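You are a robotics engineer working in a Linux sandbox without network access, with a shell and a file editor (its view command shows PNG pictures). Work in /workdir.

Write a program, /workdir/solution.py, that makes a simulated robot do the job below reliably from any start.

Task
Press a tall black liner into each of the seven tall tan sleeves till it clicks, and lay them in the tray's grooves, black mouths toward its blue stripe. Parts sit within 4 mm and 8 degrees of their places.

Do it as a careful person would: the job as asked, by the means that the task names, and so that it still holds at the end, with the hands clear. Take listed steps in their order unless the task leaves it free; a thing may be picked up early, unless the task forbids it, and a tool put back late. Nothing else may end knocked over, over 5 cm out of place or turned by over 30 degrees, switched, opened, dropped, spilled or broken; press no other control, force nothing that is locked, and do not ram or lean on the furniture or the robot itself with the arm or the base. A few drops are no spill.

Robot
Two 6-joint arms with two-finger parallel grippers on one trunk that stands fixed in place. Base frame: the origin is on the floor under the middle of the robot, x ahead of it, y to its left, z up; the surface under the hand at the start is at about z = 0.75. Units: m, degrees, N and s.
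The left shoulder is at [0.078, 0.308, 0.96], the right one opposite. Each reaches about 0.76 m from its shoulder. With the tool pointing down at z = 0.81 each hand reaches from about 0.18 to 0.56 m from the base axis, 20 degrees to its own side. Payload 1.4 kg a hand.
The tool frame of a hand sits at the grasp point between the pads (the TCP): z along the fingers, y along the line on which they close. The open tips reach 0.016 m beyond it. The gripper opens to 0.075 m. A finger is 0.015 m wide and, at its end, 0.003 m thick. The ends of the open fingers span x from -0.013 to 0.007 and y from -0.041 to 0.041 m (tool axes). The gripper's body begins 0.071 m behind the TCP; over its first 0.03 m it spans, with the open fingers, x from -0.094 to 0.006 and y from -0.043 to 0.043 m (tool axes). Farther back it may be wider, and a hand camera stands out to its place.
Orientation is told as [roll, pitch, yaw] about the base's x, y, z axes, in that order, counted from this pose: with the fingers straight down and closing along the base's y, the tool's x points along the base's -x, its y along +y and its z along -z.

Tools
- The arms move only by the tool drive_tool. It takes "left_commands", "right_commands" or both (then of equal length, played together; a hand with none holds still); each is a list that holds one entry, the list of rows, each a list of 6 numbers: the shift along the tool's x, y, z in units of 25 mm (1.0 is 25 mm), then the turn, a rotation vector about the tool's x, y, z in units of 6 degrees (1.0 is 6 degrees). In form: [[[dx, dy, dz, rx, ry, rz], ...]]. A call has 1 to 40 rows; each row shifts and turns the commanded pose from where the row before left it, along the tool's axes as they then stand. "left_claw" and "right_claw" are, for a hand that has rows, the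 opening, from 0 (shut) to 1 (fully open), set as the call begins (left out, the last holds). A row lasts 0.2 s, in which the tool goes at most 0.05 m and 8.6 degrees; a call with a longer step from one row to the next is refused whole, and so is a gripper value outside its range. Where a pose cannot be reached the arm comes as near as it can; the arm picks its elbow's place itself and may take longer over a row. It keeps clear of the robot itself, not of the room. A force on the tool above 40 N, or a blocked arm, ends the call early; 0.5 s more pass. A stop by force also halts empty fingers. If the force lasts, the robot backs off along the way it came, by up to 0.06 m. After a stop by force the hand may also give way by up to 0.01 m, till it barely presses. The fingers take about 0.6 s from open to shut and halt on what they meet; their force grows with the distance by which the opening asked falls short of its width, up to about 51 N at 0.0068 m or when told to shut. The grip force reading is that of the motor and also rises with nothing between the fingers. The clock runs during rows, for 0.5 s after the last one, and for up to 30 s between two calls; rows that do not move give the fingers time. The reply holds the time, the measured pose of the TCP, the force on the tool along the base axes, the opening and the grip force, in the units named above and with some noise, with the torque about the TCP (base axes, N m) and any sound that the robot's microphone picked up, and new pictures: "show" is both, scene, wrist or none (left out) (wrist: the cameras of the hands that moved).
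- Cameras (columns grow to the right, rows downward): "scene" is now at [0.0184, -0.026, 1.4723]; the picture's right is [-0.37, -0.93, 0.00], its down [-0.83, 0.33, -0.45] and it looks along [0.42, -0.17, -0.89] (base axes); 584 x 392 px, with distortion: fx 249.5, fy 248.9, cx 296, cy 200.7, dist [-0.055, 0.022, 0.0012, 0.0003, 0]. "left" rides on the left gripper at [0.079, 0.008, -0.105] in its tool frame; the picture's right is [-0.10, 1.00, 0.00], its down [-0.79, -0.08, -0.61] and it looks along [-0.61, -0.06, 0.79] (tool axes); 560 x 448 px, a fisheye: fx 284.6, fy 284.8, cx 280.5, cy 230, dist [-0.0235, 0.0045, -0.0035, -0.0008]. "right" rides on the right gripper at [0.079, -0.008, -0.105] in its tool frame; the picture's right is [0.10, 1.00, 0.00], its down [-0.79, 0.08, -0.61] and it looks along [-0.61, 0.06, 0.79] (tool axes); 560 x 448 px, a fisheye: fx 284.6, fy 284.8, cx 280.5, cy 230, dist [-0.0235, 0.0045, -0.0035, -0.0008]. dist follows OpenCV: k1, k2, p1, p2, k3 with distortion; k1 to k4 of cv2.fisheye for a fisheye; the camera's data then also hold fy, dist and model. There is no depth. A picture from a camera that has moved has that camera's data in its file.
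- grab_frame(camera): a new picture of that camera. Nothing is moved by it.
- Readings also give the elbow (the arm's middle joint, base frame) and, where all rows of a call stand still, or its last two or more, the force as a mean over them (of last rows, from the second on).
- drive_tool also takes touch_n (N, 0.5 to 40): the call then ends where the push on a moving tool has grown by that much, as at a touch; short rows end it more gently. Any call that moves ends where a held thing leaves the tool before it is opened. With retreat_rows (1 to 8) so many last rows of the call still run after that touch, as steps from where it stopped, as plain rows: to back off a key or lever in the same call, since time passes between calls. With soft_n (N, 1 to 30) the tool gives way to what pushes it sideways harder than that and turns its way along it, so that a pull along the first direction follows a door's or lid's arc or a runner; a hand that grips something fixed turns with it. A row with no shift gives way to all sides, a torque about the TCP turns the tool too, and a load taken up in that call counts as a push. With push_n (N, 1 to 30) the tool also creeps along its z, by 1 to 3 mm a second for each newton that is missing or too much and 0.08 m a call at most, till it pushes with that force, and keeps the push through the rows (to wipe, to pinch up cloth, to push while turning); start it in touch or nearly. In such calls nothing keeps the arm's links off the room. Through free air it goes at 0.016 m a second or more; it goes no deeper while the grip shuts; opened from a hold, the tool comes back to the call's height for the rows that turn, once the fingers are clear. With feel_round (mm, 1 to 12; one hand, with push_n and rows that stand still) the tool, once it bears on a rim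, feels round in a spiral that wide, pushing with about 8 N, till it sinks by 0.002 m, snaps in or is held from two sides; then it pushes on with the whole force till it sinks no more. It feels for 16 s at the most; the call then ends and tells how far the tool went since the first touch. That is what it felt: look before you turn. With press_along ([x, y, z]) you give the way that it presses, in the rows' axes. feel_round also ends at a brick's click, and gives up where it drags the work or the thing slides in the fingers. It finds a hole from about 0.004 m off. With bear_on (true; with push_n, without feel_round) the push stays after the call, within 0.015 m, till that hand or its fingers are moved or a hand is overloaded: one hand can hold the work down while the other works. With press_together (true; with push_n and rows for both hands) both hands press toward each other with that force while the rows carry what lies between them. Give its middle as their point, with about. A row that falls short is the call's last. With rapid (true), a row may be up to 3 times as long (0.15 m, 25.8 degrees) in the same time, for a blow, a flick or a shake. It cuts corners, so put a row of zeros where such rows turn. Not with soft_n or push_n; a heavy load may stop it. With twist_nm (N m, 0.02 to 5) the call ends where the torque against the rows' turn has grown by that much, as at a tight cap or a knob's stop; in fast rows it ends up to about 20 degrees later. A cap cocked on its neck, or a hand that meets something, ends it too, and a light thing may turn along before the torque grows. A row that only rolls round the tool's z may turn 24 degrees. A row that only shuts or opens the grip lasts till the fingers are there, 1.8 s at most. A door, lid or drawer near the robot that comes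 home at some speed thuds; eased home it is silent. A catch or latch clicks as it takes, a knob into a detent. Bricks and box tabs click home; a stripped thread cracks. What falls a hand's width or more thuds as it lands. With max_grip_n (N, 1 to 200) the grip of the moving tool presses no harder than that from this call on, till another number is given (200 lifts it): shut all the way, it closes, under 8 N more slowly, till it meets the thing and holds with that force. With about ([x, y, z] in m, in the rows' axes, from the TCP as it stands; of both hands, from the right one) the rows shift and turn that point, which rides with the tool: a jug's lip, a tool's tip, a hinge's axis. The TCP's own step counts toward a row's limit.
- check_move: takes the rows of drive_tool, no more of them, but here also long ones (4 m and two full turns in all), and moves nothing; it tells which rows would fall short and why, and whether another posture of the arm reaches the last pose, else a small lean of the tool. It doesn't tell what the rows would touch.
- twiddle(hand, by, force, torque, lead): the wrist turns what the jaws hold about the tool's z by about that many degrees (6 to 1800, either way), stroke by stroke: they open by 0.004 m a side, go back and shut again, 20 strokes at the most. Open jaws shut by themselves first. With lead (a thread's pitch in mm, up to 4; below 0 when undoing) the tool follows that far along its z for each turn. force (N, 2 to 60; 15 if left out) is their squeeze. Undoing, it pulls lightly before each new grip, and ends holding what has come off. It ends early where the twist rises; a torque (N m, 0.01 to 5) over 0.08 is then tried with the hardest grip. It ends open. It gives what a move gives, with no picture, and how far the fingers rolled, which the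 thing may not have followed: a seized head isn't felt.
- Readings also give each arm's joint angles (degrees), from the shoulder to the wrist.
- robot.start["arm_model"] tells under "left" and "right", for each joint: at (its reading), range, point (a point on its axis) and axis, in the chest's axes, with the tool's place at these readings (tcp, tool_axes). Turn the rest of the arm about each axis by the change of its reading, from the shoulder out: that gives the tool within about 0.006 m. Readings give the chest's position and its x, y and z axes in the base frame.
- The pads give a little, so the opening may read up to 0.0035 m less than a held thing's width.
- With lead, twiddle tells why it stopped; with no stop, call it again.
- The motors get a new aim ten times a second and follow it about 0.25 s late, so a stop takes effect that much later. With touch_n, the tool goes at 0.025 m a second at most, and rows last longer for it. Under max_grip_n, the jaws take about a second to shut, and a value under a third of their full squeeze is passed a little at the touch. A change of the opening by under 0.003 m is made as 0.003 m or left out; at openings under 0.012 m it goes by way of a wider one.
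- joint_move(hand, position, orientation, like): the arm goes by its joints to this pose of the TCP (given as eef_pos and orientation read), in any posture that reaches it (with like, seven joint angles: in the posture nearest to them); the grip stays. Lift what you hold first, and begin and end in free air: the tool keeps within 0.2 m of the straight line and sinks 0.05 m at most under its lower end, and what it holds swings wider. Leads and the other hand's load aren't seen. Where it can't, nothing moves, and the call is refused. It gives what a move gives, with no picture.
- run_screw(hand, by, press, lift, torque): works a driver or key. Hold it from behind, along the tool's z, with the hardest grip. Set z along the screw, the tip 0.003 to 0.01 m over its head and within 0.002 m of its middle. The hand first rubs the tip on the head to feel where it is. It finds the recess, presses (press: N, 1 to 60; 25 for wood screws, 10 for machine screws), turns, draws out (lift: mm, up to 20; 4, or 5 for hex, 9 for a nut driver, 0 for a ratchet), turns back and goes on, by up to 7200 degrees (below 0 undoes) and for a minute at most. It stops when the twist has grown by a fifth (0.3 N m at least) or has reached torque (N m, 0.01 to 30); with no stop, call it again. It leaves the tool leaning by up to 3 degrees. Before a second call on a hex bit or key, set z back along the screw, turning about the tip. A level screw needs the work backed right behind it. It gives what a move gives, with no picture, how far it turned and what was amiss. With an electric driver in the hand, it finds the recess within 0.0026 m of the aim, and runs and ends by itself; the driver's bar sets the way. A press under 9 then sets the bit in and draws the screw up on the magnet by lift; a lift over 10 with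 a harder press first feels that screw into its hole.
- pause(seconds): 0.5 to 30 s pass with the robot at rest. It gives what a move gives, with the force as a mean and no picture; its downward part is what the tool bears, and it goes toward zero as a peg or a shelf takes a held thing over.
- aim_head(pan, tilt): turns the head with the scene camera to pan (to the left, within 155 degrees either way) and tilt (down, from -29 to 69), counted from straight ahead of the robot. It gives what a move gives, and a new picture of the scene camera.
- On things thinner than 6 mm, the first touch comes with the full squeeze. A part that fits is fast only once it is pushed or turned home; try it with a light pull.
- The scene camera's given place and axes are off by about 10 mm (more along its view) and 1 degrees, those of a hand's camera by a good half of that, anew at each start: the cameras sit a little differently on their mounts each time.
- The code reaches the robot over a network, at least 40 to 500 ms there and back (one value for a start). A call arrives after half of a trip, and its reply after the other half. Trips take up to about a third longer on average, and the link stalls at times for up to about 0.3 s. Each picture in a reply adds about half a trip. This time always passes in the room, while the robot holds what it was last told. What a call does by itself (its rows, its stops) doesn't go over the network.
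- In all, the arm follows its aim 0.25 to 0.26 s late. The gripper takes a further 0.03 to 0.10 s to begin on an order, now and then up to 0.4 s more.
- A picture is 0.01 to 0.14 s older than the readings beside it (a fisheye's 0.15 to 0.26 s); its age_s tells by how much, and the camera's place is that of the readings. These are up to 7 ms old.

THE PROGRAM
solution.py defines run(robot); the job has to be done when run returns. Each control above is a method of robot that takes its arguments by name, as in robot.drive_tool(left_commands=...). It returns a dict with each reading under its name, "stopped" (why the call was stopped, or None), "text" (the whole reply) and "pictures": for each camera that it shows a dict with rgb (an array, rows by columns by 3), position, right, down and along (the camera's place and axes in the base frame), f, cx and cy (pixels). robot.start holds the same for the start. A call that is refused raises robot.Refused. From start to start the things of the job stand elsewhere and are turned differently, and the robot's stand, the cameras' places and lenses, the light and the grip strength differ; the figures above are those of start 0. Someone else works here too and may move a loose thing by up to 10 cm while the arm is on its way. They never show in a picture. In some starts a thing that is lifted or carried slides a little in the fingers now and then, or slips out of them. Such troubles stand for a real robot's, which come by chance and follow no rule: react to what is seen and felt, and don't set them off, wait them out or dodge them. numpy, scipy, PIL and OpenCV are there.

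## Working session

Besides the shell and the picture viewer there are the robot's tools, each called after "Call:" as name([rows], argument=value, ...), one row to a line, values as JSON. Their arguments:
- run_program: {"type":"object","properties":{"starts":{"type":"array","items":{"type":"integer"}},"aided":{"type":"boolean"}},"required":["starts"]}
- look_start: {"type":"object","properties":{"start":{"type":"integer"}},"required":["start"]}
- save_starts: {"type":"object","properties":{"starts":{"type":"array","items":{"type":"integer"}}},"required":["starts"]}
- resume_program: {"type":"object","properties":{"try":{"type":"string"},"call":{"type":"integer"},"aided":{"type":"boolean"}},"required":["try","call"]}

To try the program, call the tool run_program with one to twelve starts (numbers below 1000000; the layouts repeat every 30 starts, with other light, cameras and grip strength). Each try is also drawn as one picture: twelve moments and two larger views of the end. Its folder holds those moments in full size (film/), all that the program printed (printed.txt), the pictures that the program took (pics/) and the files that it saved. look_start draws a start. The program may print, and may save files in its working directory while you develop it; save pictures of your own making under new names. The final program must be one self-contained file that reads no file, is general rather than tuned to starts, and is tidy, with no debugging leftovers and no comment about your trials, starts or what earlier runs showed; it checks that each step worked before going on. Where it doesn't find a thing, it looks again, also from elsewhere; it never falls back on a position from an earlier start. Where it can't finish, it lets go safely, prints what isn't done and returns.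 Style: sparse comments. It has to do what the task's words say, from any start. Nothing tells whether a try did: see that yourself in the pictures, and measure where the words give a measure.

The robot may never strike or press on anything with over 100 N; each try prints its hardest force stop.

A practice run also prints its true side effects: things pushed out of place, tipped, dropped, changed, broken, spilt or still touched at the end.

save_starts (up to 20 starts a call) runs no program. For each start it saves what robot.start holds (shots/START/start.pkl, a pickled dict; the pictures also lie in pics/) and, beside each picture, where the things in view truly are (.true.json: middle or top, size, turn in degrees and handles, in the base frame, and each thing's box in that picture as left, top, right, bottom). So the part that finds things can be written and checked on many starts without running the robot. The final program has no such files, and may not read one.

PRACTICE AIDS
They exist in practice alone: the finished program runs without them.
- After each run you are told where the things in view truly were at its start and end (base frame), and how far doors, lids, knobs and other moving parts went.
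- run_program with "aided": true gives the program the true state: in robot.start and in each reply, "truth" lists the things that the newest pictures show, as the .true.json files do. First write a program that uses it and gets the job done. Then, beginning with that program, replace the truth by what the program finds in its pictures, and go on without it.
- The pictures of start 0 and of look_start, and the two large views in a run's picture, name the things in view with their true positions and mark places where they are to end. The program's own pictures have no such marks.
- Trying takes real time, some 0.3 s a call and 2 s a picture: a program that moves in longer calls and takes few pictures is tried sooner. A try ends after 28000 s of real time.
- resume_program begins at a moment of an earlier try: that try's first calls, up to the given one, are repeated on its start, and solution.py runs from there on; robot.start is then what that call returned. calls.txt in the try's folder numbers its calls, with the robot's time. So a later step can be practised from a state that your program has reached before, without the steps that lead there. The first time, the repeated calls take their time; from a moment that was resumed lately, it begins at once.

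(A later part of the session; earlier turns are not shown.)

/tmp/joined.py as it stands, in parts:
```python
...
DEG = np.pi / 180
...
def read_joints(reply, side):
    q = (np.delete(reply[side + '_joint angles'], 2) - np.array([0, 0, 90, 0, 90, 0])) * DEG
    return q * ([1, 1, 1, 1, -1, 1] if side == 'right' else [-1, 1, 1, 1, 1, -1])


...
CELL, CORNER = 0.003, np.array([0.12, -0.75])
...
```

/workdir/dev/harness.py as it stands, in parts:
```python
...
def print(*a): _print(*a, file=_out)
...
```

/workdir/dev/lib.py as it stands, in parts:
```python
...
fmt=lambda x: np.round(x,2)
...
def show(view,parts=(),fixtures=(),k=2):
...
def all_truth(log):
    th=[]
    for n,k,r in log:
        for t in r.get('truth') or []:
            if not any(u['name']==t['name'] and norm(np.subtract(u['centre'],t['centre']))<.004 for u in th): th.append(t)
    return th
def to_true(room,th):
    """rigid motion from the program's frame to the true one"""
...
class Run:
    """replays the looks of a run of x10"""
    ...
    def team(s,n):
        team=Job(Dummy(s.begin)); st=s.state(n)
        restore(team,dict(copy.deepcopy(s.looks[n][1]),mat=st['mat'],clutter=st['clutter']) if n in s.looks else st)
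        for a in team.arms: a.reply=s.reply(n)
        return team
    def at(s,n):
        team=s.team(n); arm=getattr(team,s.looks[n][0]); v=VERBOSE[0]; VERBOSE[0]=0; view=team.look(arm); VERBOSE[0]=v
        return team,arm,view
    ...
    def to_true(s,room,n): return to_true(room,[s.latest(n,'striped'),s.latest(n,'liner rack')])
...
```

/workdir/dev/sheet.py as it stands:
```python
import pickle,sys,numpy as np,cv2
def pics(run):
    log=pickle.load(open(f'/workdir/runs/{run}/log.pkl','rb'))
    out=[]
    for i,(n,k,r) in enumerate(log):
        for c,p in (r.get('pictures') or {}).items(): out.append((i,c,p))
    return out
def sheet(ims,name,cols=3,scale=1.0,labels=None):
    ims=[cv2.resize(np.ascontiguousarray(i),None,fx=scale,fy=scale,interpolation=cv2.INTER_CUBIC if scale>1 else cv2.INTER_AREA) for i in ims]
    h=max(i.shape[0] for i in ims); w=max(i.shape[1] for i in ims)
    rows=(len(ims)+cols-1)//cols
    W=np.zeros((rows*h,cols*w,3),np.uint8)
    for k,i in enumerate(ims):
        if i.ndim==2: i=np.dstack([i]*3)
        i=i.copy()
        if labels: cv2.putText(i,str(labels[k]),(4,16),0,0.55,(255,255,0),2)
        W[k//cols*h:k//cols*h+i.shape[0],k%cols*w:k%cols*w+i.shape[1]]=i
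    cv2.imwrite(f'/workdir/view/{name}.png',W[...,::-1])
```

```bash
cd /workdir; cat dev/harness.py dev/common.py dev/x10.py; cat dev/sumup.sh
```

```text
# ---- dev only
import pickle, time, traceback, os, copy
np.set_printoptions(suppress=True, precision=2, linewidth=200)


_L = []
class Logged:
    def __init__(self, robot, first=0):
        _L[:] = [self]
        self.r, self.start, self.Refused, self.n = robot, robot.start, robot.Refused, first
        self.log = [('start', {}, self.strip(robot.start))]
        self.truth, self.looks, self.first = robot.start.get('truth'), {}, first

    def strip(self, rep):
        return dict(rep, pictures={c: {k: v for k, v in p.items() if k != 'rgb'} for c, p in (rep.get('pictures') or {}).items()})

    def __getattr__(self, name):
        def call(**k):
            self.n += 1
            rep = getattr(self.r, name)(**k)
            self.log.append((name, k, self.strip(rep)))
            if rep.get('pictures') and 'truth' in rep: self.truth = rep['truth']
            return rep
        return call

    def save(self):
        pickle.dump(self.log, open('log.pkl', 'wb')); pickle.dump(self.looks, open('looks.pkl', 'wb'))


def dump(team):
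    P = lambda p: p and (p.shape.name, {k: v for k, v in vars(p).items() if k != 'shape'})
    C, room = team.calibration, team.room
    return dict(arms=[(a.errors, a.nominal_mount, a.slack, P(a.held), a.shoulder) for a in team.arms], C=(C.mean, C.covariance, C.latest),
                where=[f.where for f in [*room.fixtures, room.dish]], parts=[P(p) for p in room.parts], mat=room.mat, clutter=room.clutter,
                rng=team.rng.bit_generator.state, more=([(a.width, a.lag) for a in team.arms], team.troubles, list(team.sounds)))


def restore(team, d):
    def P(x):
        if not x: return None
        p = Part(globals()[x[0].upper()], x[1]['centre'], x[1]['axis']); vars(p).update(x[1]); return p
    for a, (e, m, s, h, sh) in zip(team.arms, d['arms']): a.errors, a.nominal_mount, a.slack, a.held, a.shoulder = e, m, s, P(h), sh
    C, room = team.calibration, team.room
    C.mean, C.covariance, C.latest = d['C']; C.ready = True
    for f, w in zip([*room.fixtures, room.dish], d['where']): f.where = w
    room.parts, room.mat, room.clutter = [P(p) for p in d['parts']], d['mat'], d['clutter']
    team.rng.bit_generator.state = d['rng']
    if 'more' in d:
        for a, (w, l) in zip(team.arms, d['more'][0]): a.width, a.lag = w, l
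        team.sounds.extend(d['more'][2])


def checkpoint(team, L):
    pickle.dump(dump(team), open(f'state{L.n}.pkl', 'wb'))


_out = open('out.txt', 'w', buffering=1)
_print = print
def print(*a): _print(*a, file=_out)
def report_error(): _out.write(traceback.format_exc()); _print(traceback.format_exc()[-400:])
def note(*a):
    print(f'[{_L[0].n if _L else 0}]', *[np.round(x, 2).tolist() if isinstance(x, (float, np.ndarray, tuple)) else x for x in a])
def fmt(x): return np.round(x, 2)


def resumed(robot, run, call, start=0):
    L = Logged(robot, call)
    L.start = pickle.load(open(f'/workdir/shots/{start}/start.pkl', 'rb'))
    team = Job(L); restore(team, pickle.load(open(f'/workdir/runs/{run}/state{call}.pkl', 'rb')))
    for a in team.arms: a.reply = dict(robot.start, pictures={})
    return L, team


def choose(team, arm, part, target, grips, gap=0.012, skip2=()):
    opening = 2 * part.shape.waist + gap
    A, B = stances(part, grips), stances(target, grips)
    a, b = arm.appraise(A, opening, (part,)), arm.appraise(B, opening - 0.004, skip2 + (part,))
    total = a.min(1) + b.min(1)
    print('plan', fmt(a.min(1)), fmt(b.min(1)))
    g = np.argmin(total)
    return grips[g], A[g, a[g].argmin()], opening, total[g]


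def to_target(team, arm, target, skip=(), hover=HOVER):
    B = stances(target, grip_of(arm.held))
    b = arm.appraise(B, arm.opening() + 0.008, skip)
    print('place cost', b.min())
    assert np.isfinite(b.min())
    T = B[b.argmin()]
    team.travel(arm, arm.joints_for(shifted(T, hover * UP))[0], pace=0.7, look=True)
    return T


def tell(L, team, what, at=(0.43, -0.09), r=0.03):
    for t in L.truth:
        if norm(np.array(t['centre'][:2]) - at) < r: print('   truth', what, t['name'], t['centre'], 'tilt', t['tilt'], 'yaw', t['yaw'], t['foot_top_z'])


def overlay(view, parts, fixtures, name, centre, half=70, k=4):
    img = cv2.resize(view.rgb.clip(0, 255).astype(np.uint8), None, fx=k, fy=k, interpolation=cv2.INTER_CUBIC)
    img = (255 * (img / 255.) ** 0.75).astype(np.uint8)
    img[cv2.resize(view.unmasked, None, fx=k, fy=k) < 0.5, 2] //= 2
    def dots(p, c):
        for u in view.pixels(p): cv2.circle(img, tuple(np.round((u + 0.5) * k - 0.5).astype(int).tolist()), 2, c, -1)
    for p in parts:
        o = p.shape.outline(p.centre, p.axis, view.T[:3, 3]); dots(o[0], (0, 255, 0))
    for f in fixtures: dots(carried(f.frame(), f.points), (255, 0, 0))
    u, v = (view.pixels(centre[None])[0] * k).astype(int)
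    img = cv2.copyMakeBorder(img, *[half * k] * 4, 0)[v:v + 2 * half * k, u:u + 2 * half * k]
    cv2.imwrite(name + '.png', img[::-1, ::-1, ::-1])


def stereo(team, arm, name=None):
    a = team.look(arm); b = team.look(arm.other); a.place()
    part = arm.held.moved(a.tool)
    r = part.fit([a, b], team.room.hider(), np.array([.005, .005, .005, .1, .1, .1]), reaches=(0.004, 0.002, 0.001))
    held = part.moved(inverse(a.tool))
    print('stereo', fmt(r), 'held', held.centre * 1e3, held.axis * 100, 'was', arm.held.centre * 1e3, arm.held.axis * 100, 'tip', (part.at(-part.shape.half) - team.room.nest.frame()[:3, 3]) * 1e3)
    arm.held = held
    if name:
        for v in (a, b): overlay(v, [part], team.room.fixtures, f'{name}_{v.arm.side}', part.at(-0.02))
    return a, b


def spy(team, L):
    """prints what the truth says of each part that has moved"""
    step, look, last = team.step, team.look, []
    def report():
        new = []
        for t in L.truth or []:
            if ('tall' in t['name'] or 'tray' in t['name'] or 'rack' in t['name']):
                if not any(u['name'] == t['name'] and norm(np.subtract(u['centre'], t['centre'])) < 0.0025 for u in last):
                    if last: print('      truth', t['name'][-6:], t['centre'], 'tilt', t['tilt'], 'yaw', t['yaw'])
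                    new.append(t)
        last.extend(new)
    def spied():
        report()
        checkpoint(team, L); print(f'--- step at call {L.n} clock {team.right.reply["clock"]} cpu {time.process_time():.0f}')
        return step()
    def looked(arm):
        d = copy.deepcopy(dict(dump(team), mat=None, clutter=None))
        view = look(arm); L.looks[L.n] = arm.side, d
        return view
    team.step, team.look = spied, looked
    survey = team.survey
    def surveyed():
        survey()
        print('surveyed', team.sounds.count('snap'), [(p.shape.name[0], *np.round(p.centre[:2] * 1e3).astype(int).tolist()) for p in team.room.parts])
    team.survey = surveyed


def run(robot):
    if robot.start['clock'] > 0:
        L, team = resumed(robot, *RESUME)
    else:
        L = Logged(robot); team = Job(L)
    spy(team, L)
    try:
        team.work(UNSURE)
        team.wind_up()
        print('finished', team.finished(), 'calls', L.n, 'clock', team.right.reply['clock'], 'cpu', time.process_time())
    except Exception:
        report_error()
    L.save()
#!/bin/sh
for d in /workdir/runs/$1*; do echo "== $(basename $d): picks $(grep -c '] closed' $d/out.txt) snaps $(grep -c "pressed.*snap" $d/out.txt) surveys $(grep -c ^surveyed $d/out.txt) $(grep ^finished $d/out.txt | cut -c1-36)"
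awk '/^\[[0-9]+\]/{n=$1} /^[A-Za-z]/ && !/^surveyed|^finished|^All/{print n " " $0} /\] INJECT/{print $0}' $d/out.txt | uniq -f1 | sed 's/; looking again//;s/the //g;s/INJECT/*/;s/ in fingers//;s/something on table has been moved/MOVED/;s/did not get where it was sent/SHORT/;s/is not where it was/ABSENT/;s/ at \[.*//;s/\[ */[/g;s/\.[0-9]* */ /g' | cut -c1-60 | tr '\n' ';'; echo; done
```

```bash
cd /workdir; for s in "2022 113" "2022 288" "2022 920" "2027 401"; do set -- $s; echo "=== $s"; grep -n "did not get where" runs/032_start$1/out.txt | head -5; awk -v n=$2 '/^\[[0-9]+\]/{c=substr($1,2)+0} c>n-12 && c<=n' runs/032_start$1/out.txt | cut -c1-220; done
```

```text
=== 2022 113
75:the right hand did not get where it was sent; looking again
77:the right hand did not get where it was sent; looking again
244:the left hand did not get where it was sent; looking again
262:the left hand did not get where it was sent; looking again
280:the left hand did not get where it was sent; looking again
[103] down [-0.16, 0.37, -0.52]
[106] look right {0: 189, 1: 40, 2: 29} [0.14, -0.04, -0.01, 0.14, 0.11, -0.06] 
[106] confirmed case [1.0, 1.0] [-1.26, 0.44, 0.16] 3.5 3.9 
      truth sleeve [0.345, 0.046, 0.766] tilt 90 yaw 88.0
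      truth  liner [0.341, 0.046, 0.766] tilt 90 yaw -92.0
--- step at call 106 clock 298.5 cpu 19
[106] fetch 1.46 right sleeve [570.84, -2.72, 782.85] [-0.01, 0.0, 1.0] grip [-0.5, -0.0, -0.87] [7.56, 0.0, 20.11] 0.02 [41.91, 74.53, -53.93, 57.31, -25.62, -105.94]
[107] look right {0: 82, 1: 127} [0.05, 0.07, 0.14, 0.56, 0.09, 0.18] 
[107] confirmed sleeve [1.0, 1.0] [2.37, 1.37, 0.11] 0.91 1.15 
[113] down [-7.8, -11.43, -15.14]
the right hand did not get where it was sent; looking again
=== 2022 288
75:the right hand did not get where it was sent; looking again
77:the right hand did not get where it was sent; looking again
244:the left hand did not get where it was sent; looking again
262:the left hand did not get where it was sent; looking again
280:the left hand did not get where it was sent; looking again
[278] down [0.72, -0.19, 2.59]
[279] closed 0.02
[280] look left {0: 53, 1: 135, 2: 8} [-0.21, 0.11, 0.06, -0.0, -0.11, 0.01] 
[280] held 1.0 [0.65, 1.0] [-6.45, 0.15, 26.03] [0.71, -0.0, -0.71] 2.3
      truth sleeve [0.482, -0.092, 0.839] tilt 1 yaw -127.0
      truth  liner [0.482, -0.091, 0.843] tilt 1 yaw 158.0
--- step at call 280 clock 746.4 cpu 42
[280] deliver 1.23 [339.61, -3.83, 769.5] [-1.0, 0.05, 0.0] [-58.75, 28.95, 35.35, -2.87, 34.43, -45.31]
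[282] look left {0: 145} [0.02, 0.01, -0.01, -0.02, 0.05, 0.05] 
[282] held 0.85 [0.65, 0.85] [-6.45, 0.15, 26.03] [0.71, -0.0, -0.71] 2.3
[283] look left {0: 145} [0.01, 0.01, -0.01, -0.01, 0.04, 0.04] 
[283] held 0.92 [0.65, 0.92] [-6.45, 0.15, 26.03] [0.71, -0.0, -0.71] 2.3
[288] down [-0.99, 2.0, -33.98]
the left hand did not get where it was sent; looking again
=== 2022 920
75:the right hand did not get where it was sent; looking again
77:the right hand did not get where it was sent; looking again
244:the left hand did not get where it was sent; looking again
262:the left hand did not get where it was sent; looking again
280:the left hand did not get where it was sent; looking again
[909] look left {0: 181, 1: 142, 2: 29} [0.14, 0.01, 0.01, -0.02, -0.0, 0.04] 
[909] confirmed case [0.55, 0.83] [0.3, 0.01, 0.01] 1.63 2.3 
[913] down [1.1, -0.64, -0.37]
[914] closed 0.02
[915] look left {0: 191, 1: 142} [-0.04, 0.03, 0.02, 0.04, 0.02, 0.08] 
[915] held 0.89 [0.64, 0.89] [-12.11, -0.04, 22.95] [0.8, 0.01, -0.61] 2.3
--- step at call 915 clock 2413.6 cpu 112
[915] deliver 2.52 [335.76, -92.11, 769.5] [-1.0, 0.05, 0.0] [-62.94, 42.65, 6.05, 21.53, 30.29, -53.94]
[916] look left {0: 182, 1: 33} [-0.0, -0.03, -0.01, -0.06, 0.08, -0.05] 
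[916] held 1.0 [0.64, 1.0] [-12.11, -0.04, 22.95] [0.8, 0.01, -0.61] 2.3
[917] look left {0: 183, 1: 33} [0.01, -0.02, -0.02, -0.05, 0.06, -0.03] 
[917] held 1.0 [0.64, 1.0] [-12.11, -0.04, 22.95] [0.8, 0.01, -0.61] 2.3
[920] down [-0.76, 0.54, -43.19]
the left hand did not get where it was sent; looking again
=== 2027 401
379:the right hand did not get where it was sent; looking again
381:the right hand did not get where it was sent; looking again
[391] look left {0: 213, 1: 142, 2: 29} [0.01, 0.01, -0.02, -0.12, 0.02, -0.11] 
[392] look left {0: 197, 1: 136, 2: 8} [0.07, 0.01, -0.0, -0.05, 0.16, 0.14] 
[393] look left {0: 202, 1: 136} [0.13, 0.04, 0.0, -0.11, 0.13, 0.0] 
surveyed 3 [('s', 436, 279), ('s', 437, 215), ('l', 556, -36), ('l', 557, -257), ('l', 398, 66), ('c', 298, 158), ('c', 290, -106), ('c', 298, 113), ('s', 302, 320), ('s', 432, 13), ('l', 520, -397)]
--- step at call 393 clock 1098.0 cpu 71
[393] fetch 4.08 right liner [519.83, -396.99, 760.58] [-0.45, -0.89, 0.04] grip [-0.79, -0.0, -0.62] [10.42, 0.0, 15.67] 0.02 [-21.9, 52.23, -10.71, 45.71, 36.42, -83.76]
[395] look right {1: 71} [0.08, -0.02, 0.06, 0.28, 0.13, -0.02] 
[395] confirmed liner [1.0, 0.93] [-0.34, 0.04, 0.1] 0.58 1.65 
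[401] down [-6.82, -6.86, -16.98]
the right hand did not get where it was sent; looking again
```

```bash
cd /workdir; cat dev/lib.py; cat dev/b4.py; cat dev/x12.py; cat dev/k2.py
```

```text
import sys,pickle,glob,time,json
src=''.join(open(f).read() for f in sorted(glob.glob('/workdir/src/m*.py')))
open('/tmp/joined.py','w').write(src)
exec(compile(src,'/tmp/joined.py','exec'))
np.set_printoptions(suppress=True,precision=2,linewidth=200)
from sheet import sheet
def truth(s):
    th=[]
    for c in ['scene','right','left']:
        for t in json.load(open(f'/workdir/shots/{s}/pics/000_{c}.true.json'))['things']:
            if not any(u['name']==t['name'] and u['centre']==t['centre'] for u in th): th.append(t)
    return th
_h=open('/workdir/dev/harness.py').read()
exec(_h[:_h.index("_out = open")]); exec(open('/workdir/dev/common.py').read())
fmt=lambda x: np.round(x,2)
VERBOSE=[0]
def note(*a):
    if VERBOSE[0]: print(*[np.round(x, 2).tolist() if isinstance(x, (float, np.ndarray, tuple)) else x for x in a])
class Dummy:
    def __init__(s,start): s.start=start; s.Refused=RuntimeError
def load_team(state,start=0,reply=None,cls=None):
    team=(cls or Job)(Dummy(pickle.load(open(f'/workdir/shots/{start}/start.pkl','rb')))); restore(team,pickle.load(open(f'/workdir/runs/{state}','rb')))
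    if reply:
        for a in team.arms: a.reply=reply
    return team
def log_of(run): return pickle.load(open(glob.glob(f'/workdir/runs/{run}*/log.pkl')[0],'rb'))
def full_log(run):
    """the log with the pictures put back"""
    d=glob.glob(f'/workdir/runs/{run}*')[0]; log=log_of(run)
    metas=[(f,json.load(open(f))) for f in sorted(glob.glob(d+'/pics/*.json')) if 'true' not in f]
    for n,k,r in log:
        for c,p in r['pictures'].items():
            for f,m in metas:
                if f.endswith(c+'.json') and np.allclose(m['position'],p['position'],atol=1e-6) and abs(m.get('age_s',0)-p.get('age_s',0))<1e-6:
                    p['rgb']=cv2.imread(f[:-4]+'png')[...,::-1].copy()
    return log
def show(view,parts=(),fixtures=(),k=2):
    img=cv2.resize(view.rgb.clip(0,255).astype(np.uint8),None,fx=k,fy=k,interpolation=cv2.INTER_CUBIC)
    img[cv2.resize(view.free,None,fx=k,fy=k)<.5,2]//=2
    def dots(p,c):
        for u in view.pixels(p): cv2.circle(img,tuple(np.round((u+.5)*k-.5).astype(int).tolist()),max(1,k//2),c,-1)
    for p in parts:
        o=p.shape.outline(p.centre,p.axis,view.T[:3,3]); dots(o[0],(0,255,0))
    for f in fixtures:
        if f.where is not None: dots(carried(f.frame(),f.points),(255,0,0))
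    return img[::-1,::-1]
def survey_of(run):
    """team, views and truth of a run of x1"""
    d=glob.glob(f'/workdir/runs/{run}')[0]; s=int(d.split('start')[-1])
    log=full_log(run); st=sorted(glob.glob(d+'/state*.pkl'),key=lambda f:int(f.split('state')[-1][:-4]))[0]
    start=dict(log[0][2]); team=Job(Dummy(start)); restore(team,pickle.load(open(st,'rb')))
    views=[]
    for side,i,slack in pickle.load(open(d+'/views.pkl','rb')):
        arm=getattr(team,side)
        for a in team.arms: a.reply=log[i][2]
        v=View(arm,log[i][2],arm.other.pieces()); v.slack=slack; v.place(); views.append(v)
    return team,views,all_truth(log)
def all_truth(log):
    th=[]
    for n,k,r in log:
        for t in r.get('truth') or []:
            if not any(u['name']==t['name'] and norm(np.subtract(u['centre'],t['centre']))<.004 for u in th): th.append(t)
    return th
def to_true(room,th):
    """rigid motion from the program's frame to the true one"""
    a,b=[],[]
    for f,n in((room.tray,'striped'),(room.rack,'liner rack')):
        t=[t for t in th if t['name'].startswith(n)][-1]
        for s in(-1,1):
            p=f.where[:2]+s*.1*heading(f.where[2])[:2]; d=heading(t['yaw']*DEG)[:2]; d=d*np.sign(d@heading(f.where[2])[:2])
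            a.append(p); b.append(np.array(t['centre'][:2])+s*.1*d)
    a,b=np.array(a),np.array(b); A,B=a-a.mean(0),b-b.mean(0)
    R=about(UP,np.arctan2(np.sum(A[:,0]*B[:,1]-A[:,1]*B[:,0]),np.sum(A*B)))
    return pose(R,np.r_[b.mean(0)-R[:2,:2]@a.mean(0),0])
def compare(room,th,verbose=True):
    T=to_true(room,th); out=[]
    for t in th:
        if 'tall' not in t['name']: continue
        ps=[p.moved(T) for p in room.parts if (p.shape is LINER)==('liner' in t['name'])]
        p=min(ps,key=lambda p:norm(p.centre-t['centre']))
        e=(p.centre-t['centre'])*1e3
        ang=(np.degrees(np.arctan2(p.axis[1],p.axis[0]))-t['yaw']+180)%360-180 if t['tilt']>45 else 0
        out.append((t['name'][-6:],np.abs(e).max(),ang,np.degrees(np.arccos(p.axis[2]))-t['tilt']))
    return out
class Run:
    """replays the looks of a run of x10"""
    def __init__(s,name):
        s.dir=glob.glob(f'/workdir/runs/{name}')[0]; s.start=int(s.dir.split('start')[-1])
        s.log=pickle.load(open(s.dir+'/log.pkl','rb')); s.looks=pickle.load(open(s.dir+'/looks.pkl','rb'))
        s.first=int(open(s.dir+'/out.txt').read().split('[')[1].split(']')[0])-1 if s.log[0][2]['clock']>0 else 0
        s.files={}
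        for f in glob.glob(s.dir+'/pics/*.json'):
            if 'true' not in f:
                m=json.load(open(f)); s.files[(f.split('_')[-1][:-5],tuple(np.round(m['position'],5)),round(m.get('age_s',0),3))]=f[:-4]+'png'
        s.states=sorted(int(f.split('state')[-1][:-4]) for f in glob.glob(s.dir+'/state*.pkl'))
        s.begin=s.log[0][2] if not s.first else pickle.load(open(f'/workdir/shots/{s.start}/start.pkl','rb'))
    def reply(s,n):
        r=dict(s.log[n-s.first][2]); r['pictures']={c:dict(p,rgb=cv2.imread(s.files[c,tuple(np.round(p['position'],5)),round(p.get('age_s',0),3)])[...,::-1].copy()) for c,p in r['pictures'].items()}
        return r
    def state(s,n):
        n=max([k for k in s.states if k<=n] or s.states[:1]); return pickle.load(open(f'{s.dir}/state{n}.pkl','rb'))
    def team(s,n):
        team=Job(Dummy(s.begin)); st=s.state(n)
        restore(team,dict(copy.deepcopy(s.looks[n][1]),mat=st['mat'],clutter=st['clutter']) if n in s.looks else st)
        for a in team.arms: a.reply=s.reply(n)
        return team
    def at(s,n):
        team=s.team(n); arm=getattr(team,s.looks[n][0]); v=VERBOSE[0]; VERBOSE[0]=0; view=team.look(arm); VERBOSE[0]=v
        return team,arm,view
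    def truth(s,n): return s.log[n-s.first][2].get('truth') or []
    def latest(s,n,name):
        for k in [*range(n,s.first-1,-1),*range(n,s.first+len(s.log))]:
            for t in s.truth(k):
                if t['name'].startswith(name): return t
    def to_true(s,room,n): return to_true(room,[s.latest(n,'striped'),s.latest(n,'liner rack')])
def crop(v,parts,hid,k=3,half=75,centre=None,fixtures=()):
    img=cv2.resize(v.rgb.clip(0,255).astype(np.uint8),None,fx=k,fy=k,interpolation=cv2.INTER_CUBIC); img=(255*(img/255.)**.8).astype(np.uint8)
    dots=[(u,(255,0,0),1) for f in fixtures for u in v.pixels(carried(f.frame(),f.points))]
    for p in parts:
        pts,seen,found,pix,_=p.marks(v,3,hid)
        dots+=[(u,(0,255,0),2) for u in v.pixels(pts[seen])]+[(u,(255,0,255),1) for u in pix[found]]
    for u,c,r in dots: cv2.circle(img,tuple(np.round((u+.5)*k-.5).astype(int).tolist()),r,c,-1)
    u,w=np.clip((v.pixels((parts[0].centre if centre is None else centre)[None])[0]*k).astype(int),0,[560*k,448*k])
    return cv2.copyMakeBorder(img,*[half*k]*4,0)[w:w+2*half*k,u:u+2*half*k][::-1,::-1]
# rows that fell short
from lib import *
import re
for d in sorted(glob.glob(f'/workdir/runs/{sys.argv[1]}')):
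    try: log=pickle.load(open(d+'/log.pkl','rb'))
    except Exception: continue
    last=-9
    for n,(name,k,r) in enumerate(log):
        for line in r['text'].split('\n'):
            if 'out of reach' in line or 'short' in line:
                side=line.split()[0]
                if n-last>1:
                    q=read_joints(r,side); sh=pose(p=[.06,.3*(1 if side=='left' else -1),.96]); e,p,w,T=chain(q); T=sh@T
                    low=carried(T,np.array([[-.096,0,-.05],[-.044,0,-.166]]))
                    print(d[-11:],n,side,fmt(q/DEG).round(),'tcp',(T[:3,3]*1e3).round(),'pitch',((p+sh[:3,3])*1e3).round(),'wrist',(low[1]*1e3).round(),'hous',(low[0]*1e3).round(),re.sub(r'row \d+: ','',line[line.find('(')+1:])[:70])
                last=n


def spy(team, L):
    """prints what the truth says of each part that has moved"""
    step, look, last = team.step, team.look, []
    def report():
        new = []
        for t in L.truth or []:
            if ('tall' in t['name'] or 'tray' in t['name'] or 'rack' in t['name']):
                if not any(u['name'] == t['name'] and norm(np.subtract(u['centre'], t['centre'])) < 0.0025 for u in last):
                    if last: print('      truth', t['name'][-6:], t['centre'], 'tilt', t['tilt'], 'yaw', t['yaw'])
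                    new.append(t)
        last.extend(new)
    def spied():
        report()
        checkpoint(team, L); print(f'--- step at call {L.n} clock {team.right.reply["clock"]} cpu {time.process_time():.0f}')
        return step()
    def looked(arm):
        d = copy.deepcopy(dict(dump(team), mat=None, clutter=None))
        view = look(arm); L.looks[L.n] = arm.side, d
        return view
    team.step, team.look = spied, looked
    survey = team.survey
    def surveyed():
        survey()
        print('surveyed', team.sounds.count('snap'), [(p.shape.name[0], *np.round(p.centre[:2] * 1e3).astype(int).tolist()) for p in team.room.parts])
    team.survey = surveyed


def run(robot):
    if robot.start['clock'] > 0:
        L, team = resumed(robot, *RESUME)
    else:
        L = Logged(robot); team = Job(L)
    spy(team, L); inject(team, L, robot)
    try:
        team.work(UNSURE)
        team.wind_up()
        print('finished', team.finished(), 'calls', L.n, 'clock', team.right.reply['clock'], 'cpu', time.process_time())
    except Exception:
        report_error()
    L.save()


def inject(team, L, robot):
    """faults for practice: drops, and wrong beliefs in place of slides and of things that were moved"""
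    rng = np.random.default_rng(int(abs(robot.start['right_eef_pos'][0] * 1e4 + robot.start['left_eef_pos'][1] * 1e7)))
    room, choose, hover, step = team.room, team.choose, team.hover, team.step
    drive = L.drive_tool
    def dropping(**k):
        for arm in team.arms:
            rows = k.get(arm.side + '_commands', [[]])[0]
            if arm.held and len(rows) > 9 and arm.tool()[2, 3] > TABLE + 0.04 and rng.random() < DROPS:
                n = rng.integers(1, len(rows) - 3)
                r = drive(**{arm.side + '_commands': [rows[:n]]})
                print(f'[{L.n}] INJECT drop {arm.held.shape.name} at', r[arm.side + '_eef_pos'])
                drive(**{arm.side + '_commands': [rows[n:]], arm.side + '_claw': min(1, (arm.width + 0.012) / JAW)})
                return drive(**{**k, arm.side + '_commands': [rest_rows(2)], arm.side + '_claw': 0})
        return drive(**k)
    L.drive_tool = dropping
    def chosen(parts, places):
        cost, plan = choose(parts, places); part = plan[1]
        if not room.in_nest(part) and not room.within(room.tray, part.centre) and rng.random() < MOVES:
            was = part.moved()
            for _ in range(40):
                spot = was.centre + heading(rng.uniform(0, 7)) * rng.uniform(0.01, 0.1)
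                part.take_pose(part.shape.resting(spot, about(UP, rng.uniform(-0.5, 0.5)) @ was.axis, room.floor(spot)))
                if room.distance(part.at(np.linspace(-0.02, 0.02, 5)) + 0.01 * UP, (part,)).min() > 0.018:
                    try:
                        result = choose([part], places)
                    except Trouble:
                        continue
                    print(f'[{L.n}] INJECT move {part.shape.name}', fmt((was.centre - part.centre) * 1e3))
                    return result
            part.take_pose(was)
        return cost, plan
    team.choose = chosen
    def stepping():
        arm = team.holder()
        if arm and arm.width < 0.04 and rng.random() < SLIDING_P:
            h = arm.held; d = rng.choice([-1, 1]) * rng.uniform(0.003, 0.01); a = rng.uniform(-15, 15) * DEG * (rng.random() < 0.6)
            R = about(EY, a); c = np.array([0, 0, 0.01])
            h.centre, h.axis = c + R @ (h.centre + d * h.axis - c), R @ h.axis
            print(f'[{L.n}] INJECT slide {h.shape.name}', round(d * 1e3, 1), round(a / DEG))
        elif rng.random() < SHIFTS:
            f = [room.tray, room.tray, room.rack, room.dish][rng.integers(4)]
            for _ in range(60):
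                if f.where is None: break
                new = f.where + np.r_[heading(rng.uniform(0, 7))[:2] * rng.uniform(0.01, 0.1), rng.uniform(-0.15, 0.15)]
                riders = [p for p in room.parts if room.within(f, p.centre)]
                rim = carried(f.frame(new), grid(np.linspace(-1, 1, 15) * f.half[0], np.linspace(-1, 1, 9) * f.half[1], [0]))
                if rim[:, 0].min() > 0.17 and not any(room.within(g, rim).any() for g in [*room.fixtures, room.dish] if g is not f) \
                        and all(p.distance(rim * [1, 1, 0] + p.centre[2] * UP).min() > 0 for p in room.parts if p not in riders):
                    M = f.frame(new) @ inverse(f.frame())
                    for p in riders: p.take_pose(p.moved(M))
                    print(f'[{L.n}] INJECT shift', ['tray', 'rack', 'nest', 'dish'][[*room.fixtures, room.dish].index(f)], fmt((f.where - new) * [1e3, 1e3, 57]))
                    if f is not room.dish: team.calibration.mean[team.calibration.slots(f)] += new - f.where
                    f.where = new
                    break
        return step()
    team.step = stepping


DROPS, MOVES, SLIDING_P, SHIFTS = 0.03, 0.07, 0.12, 0.03
# crops round the known part nearest to a place: run:call:x:y ...
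from lib import *
ims=[];L=[];runs={}
for a in sys.argv[2:]:
    s,n,x,y=a.split(':'); R=runs.setdefault(s,Run(f'{sys.argv[1]}_start{s}')); team,arm,v=R.at(int(n)); room=team.room
    p=min(room.parts,key=lambda p:norm(p.centre[:2]-[float(x),float(y)])); T=R.to_true(room,int(n)); q=p.moved(T)
    t=min([t for t in R.truth(int(n)) if 'tall' in t['name']],key=lambda t:norm(q.centre-t['centre']),default=None)
    print(a,p.shape.name,p.agreement([v],room.hider(p)),t and (t['name'][-6:],(q.centre-t['centre'])*1e3,t['tilt']))
    ims.append(crop(v,[p],room.hider(p),3,60,None,room.fixtures)); L.append(a)
sheet(ims,'a',4,1,L)
```

```bash
cd /workdir/dev; cat > q1.py <<'E'
from lib import *
for s,a,b in ((2022,108,113),(2022,283,288),(2022,917,920),(2027,396,401)):
    log=pickle.load(open(f'/workdir/runs/032_start{s}/log.pkl','rb'))
    print('==',s)
    for n in range(a,b+1):
        name,k,r=log[n]
        side='left' if 'left_commands' in k else 'right'
        print(n,side,len(k[side+'_commands'][0]),fmt(np.array(r[side+'_eef_pos'])*1e3),fmt(read_joints(r,side)/DEG).round(),r[side+'_ft_force'],[l[:230] for l in r['text'].split('\n') if 'short' in l or 'reach' in l or 'stop' in l])
E
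OMP_NUM_THREADS=1 python q1.py
```

```text
== 2022
108 right 2 [575.4  12.3 843.8] [  42.   76.  -65.   64.  -26. -106.] [-7.7, -8.0, 1.4] []
109 right 4 [575.9   9.3 830. ] [  42.   74.  -58.   59.  -26. -106.] [5.6, 6.5, 2.1] []
110 right 3 [575.6   7.3 827.4] [  42.   74.  -57.   58.  -28. -106.] [4.7, 4.8, 5.3] []
111 right 3 [575.1   6.5 825.1] [  42.   74.  -57.   58.  -28. -106.] [2.1, 2.7, 8.3] []
112 right 3 [575.    2.4 819.8] [  41.   74.  -57.   59.  -27. -106.] [-0.8, -0.9, 9.7] []
113 right 4 [578.1  19.3 820.3] [  42.   75.  -57.   55.  -27. -106.] [-5.0, -4.3, 11.6] []
== 2022
283 left 5 [321.2   0.8 814.9] [-59.  24.  33.   5.  34. -43.] [-0.1, -0.7, -0.5] ["left hand out of reach, approached as far as the arm can: row 1 (row 1: the arm would meet the robot's body; short by 0.01 m and 1.0 degrees)"]
284 left 3 [321.1   0.8 814.8] [-59.  24.  33.   5.  34. -43.] [0.5, -1.2, -0.6] ["left hand out of reach, approached as far as the arm can: row 1 (row 1: the arm would meet the robot's body; short by 0.006 m and 1.0 degrees)"]
285 left 5 [321.2   0.6 814.6] [-59.  24.  33.   5.  34. -43.] [1.0, -2.3, -1.1] ["left hand out of reach, approached as far as the arm can: row 2 (row 2: the arm would meet the robot's body; short by 0.008 m and 1.0 degrees)"]
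286 left 5 [321.2   0.6 814.6] [-59.  24.  33.   5.  34. -43.] [0.8, -1.3, -0.3] ["left hand out of reach, approached as far as the arm can: row 2 (row 2: the arm would meet the robot's body; short by 0.008 m and 1.0 degrees)"]
287 left 5 [321.2   0.6 814.6] [-59.  24.  33.   5.  34. -43.] [0.7, -1.2, -0.9] ["left hand out of reach, approached as far as the arm can: row 2 (row 2: the arm would meet the robot's body; short by 0.008 m and 1.0 degrees)"]
288 left 8 [321.6   0.  814.7] [-59.  24.  33.   5.  34. -43.] [0.0, -0.8, 1.0] ["left hand out of reach, approached as far as the arm can: row 3 (row 3: the arm would meet the robot's body; short by 0.006 m and 0.0 degrees)"]
== 2022
917 left 5 [317.9 -86.1 822.6] [-63.  38.   4.  29.  30. -54.] [-0.1, -0.5, -0.1] ["left hand out of reach, approached as far as the arm can: row 1 (row 1: the arm would meet the robot's body; short by 0.007 m and 0.0 degrees)"]
918 left 5 [318.  -86.3 822.4] [-63.  38.   4.  29.  30. -54.] [0.3, 0.1, 0.8] ["left hand out of reach, approached as far as the arm can: row 2 (row 2: the arm would meet the robot's body; short by 0.008 m and 0.0 degrees)"]
919 left 6 [318.  -86.3 822.4] [-63.  38.   4.  29.  30. -54.] [0.1, -0.6, 1.4] ["left hand out of reach, approached as far as the arm can: row 1 (row 1: the arm would meet the robot's body; short by 0.004 m and 0.0 degrees)"]
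920 left 10 [318.  -86.3 822.3] [-63.  38.   4.  29.  30. -54.] [-0.7, 0.0, -0.1] ["left hand out of reach, approached as far as the arm can: row 3 (row 3: the arm would meet the robot's body; short by 0.005 m and 0.0 degrees)"]
== 2027
396 right 2 [ 510.7 -410.6  806.6] [-22.  48. -12.  50.  37. -84.] [-1.3, 1.9, 2.7] []
397 right 4 [ 516.4 -407.1  799.9] [-22.  49. -12.  48.  40. -84.] [-2.5, 2.8, 8.3] []
398 right 4 [ 517.4 -406.8  797.5] [-22.  50. -11.  47.  39. -84.] [-8.6, 6.2, 16.0] []
399 right 4 [ 517.8 -407.1  795.7] [-22.  50. -12.  48.  39. -84.] [-7.8, 7.9, 22.0] []
400 right 4 [ 518.  -407.   792.7] [-22.  50. -12.  47.  39. -84.] [-5.9, 7.3, 28.9] []
401 right 5 [ 516.7 -406.9  787.4] [-22.  51. -12.  47.  39. -84.] [-6.4, 9.8, 33.8] []
```

```bash
cd /workdir/dev; cat > q2.py <<'E'
from lib import *
ims=[]
for s,n in ((2022,107),(2027,395)):
    R=Run(f'032_start{s}'); team,arm,v=R.at(n)
    ims.append(show(v,team.room.parts,team.room.fixtures,1))
    room=team.room
    m=np.dstack([(room.mat>0)*120,(room.clutter[1][0]<0)*200,(room.clutter[0][0]<0)*255]).astype(np.uint8)
    m=cv2.resize(m,None,fx=2,fy=2,interpolation=cv2.INTER_NEAREST)
    T=R.to_true(room,n)
    for p in room.parts:
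        u=((p.centre[:2]-CORNER)/CELL*2)[::-1].astype(int); cv2.circle(m,tuple(u.tolist()),5,(255,255,0),-1)
    ims.append(m[::-1,::-1][:, 100:800])
    for t in all_truth(R.log):
        if 'tall' not in t['name']: print(s,t['name'],t['centre'],t.get('size'))
    ims.append(cv2.imread(R.dir+'/film.png')[:448,:560,::-1] if 0 else cv2.imread(sorted(glob.glob(R.dir+'/pics/*scene.png'))[0])[...,::-1])
sheet(ims,'a',3,1)
E
OMP_NUM_THREADS=1 python q2.py; cat sheet.py
```

```text
2022 striped grooved tray [0.34, -0.086, 0.756] [0.33, 0.1, 0.012]
2022 liner rack [0.49, -0.275, 0.758] [0.208, 0.104, 0.016]
2022 grey sleeve tray [0.533, 0.091, 0.758] [0.24, 0.17, 0.016]
2022 silver punch plate [0.47, 0.622, 0.772] [0.164, 0.04, 0.012]
2022 green hose plug [0.285, -0.524, 0.756] [0.012, 0.012, 0.046]
2022 black hose plug [0.388, -0.524, 0.756] [0.012, 0.012, 0.046]
2022 yellow hose plug [0.478, -0.559, 0.756] [0.012, 0.012, 0.046]
2022 plate rest [0.515, 0.622, 0.758] [0.14, 0.15, 0.016]
2027 striped grooved tray [0.291, 0.025, 0.756] [0.33, 0.1, 0.012]
2027 grey sleeve tray [0.461, 0.213, 0.758] [0.24, 0.17, 0.016]
2027 liner rack [0.44, -0.175, 0.758] [0.208, 0.104, 0.016]
2027 black hose plug [0.338, -0.424, 0.756] [0.012, 0.012, 0.046]
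2027 green hose plug [0.235, -0.424, 0.756] [0.012, 0.012, 0.046]
2027 yellow hose plug [0.428, -0.459, 0.756] [0.012, 0.012, 0.046]
2027 striped grooved tray [0.29, 0.021, 0.756] [0.33, 0.1, 0.012]
import pickle,sys,numpy as np,cv2
def pics(run):
    log=pickle.load(open(f'/workdir/runs/{run}/log.pkl','rb'))
    out=[]
    for i,(n,k,r) in enumerate(log):
        for c,p in (r.get('pictures') or {}).items(): out.append((i,c,p))
    return out
def sheet(ims,name,cols=3,scale=1.0,labels=None):
    ims=[cv2.resize(np.ascontiguousarray(i),None,fx=scale,fy=scale,interpolation=cv2.INTER_CUBIC if scale>1 else cv2.INTER_AREA) for i in ims]
    h=max(i.shape[0] for i in ims); w=max(i.shape[1] for i in ims)
    rows=(len(ims)+cols-1)//cols
    W=np.zeros((rows*h,cols*w,3),np.uint8)
    for k,i in enumerate(ims):
        if i.ndim==2: i=np.dstack([i]*3)
        i=i.copy()
        if labels: cv2.putText(i,str(labels[k]),(4,16),0,0.55,(255,255,0),2)
        W[k//cols*h:k//cols*h+i.shape[0],k%cols*w:k%cols*w+i.shape[1]]=i
    cv2.imwrite(f'/workdir/view/{name}.png',W[...,::-1])
```

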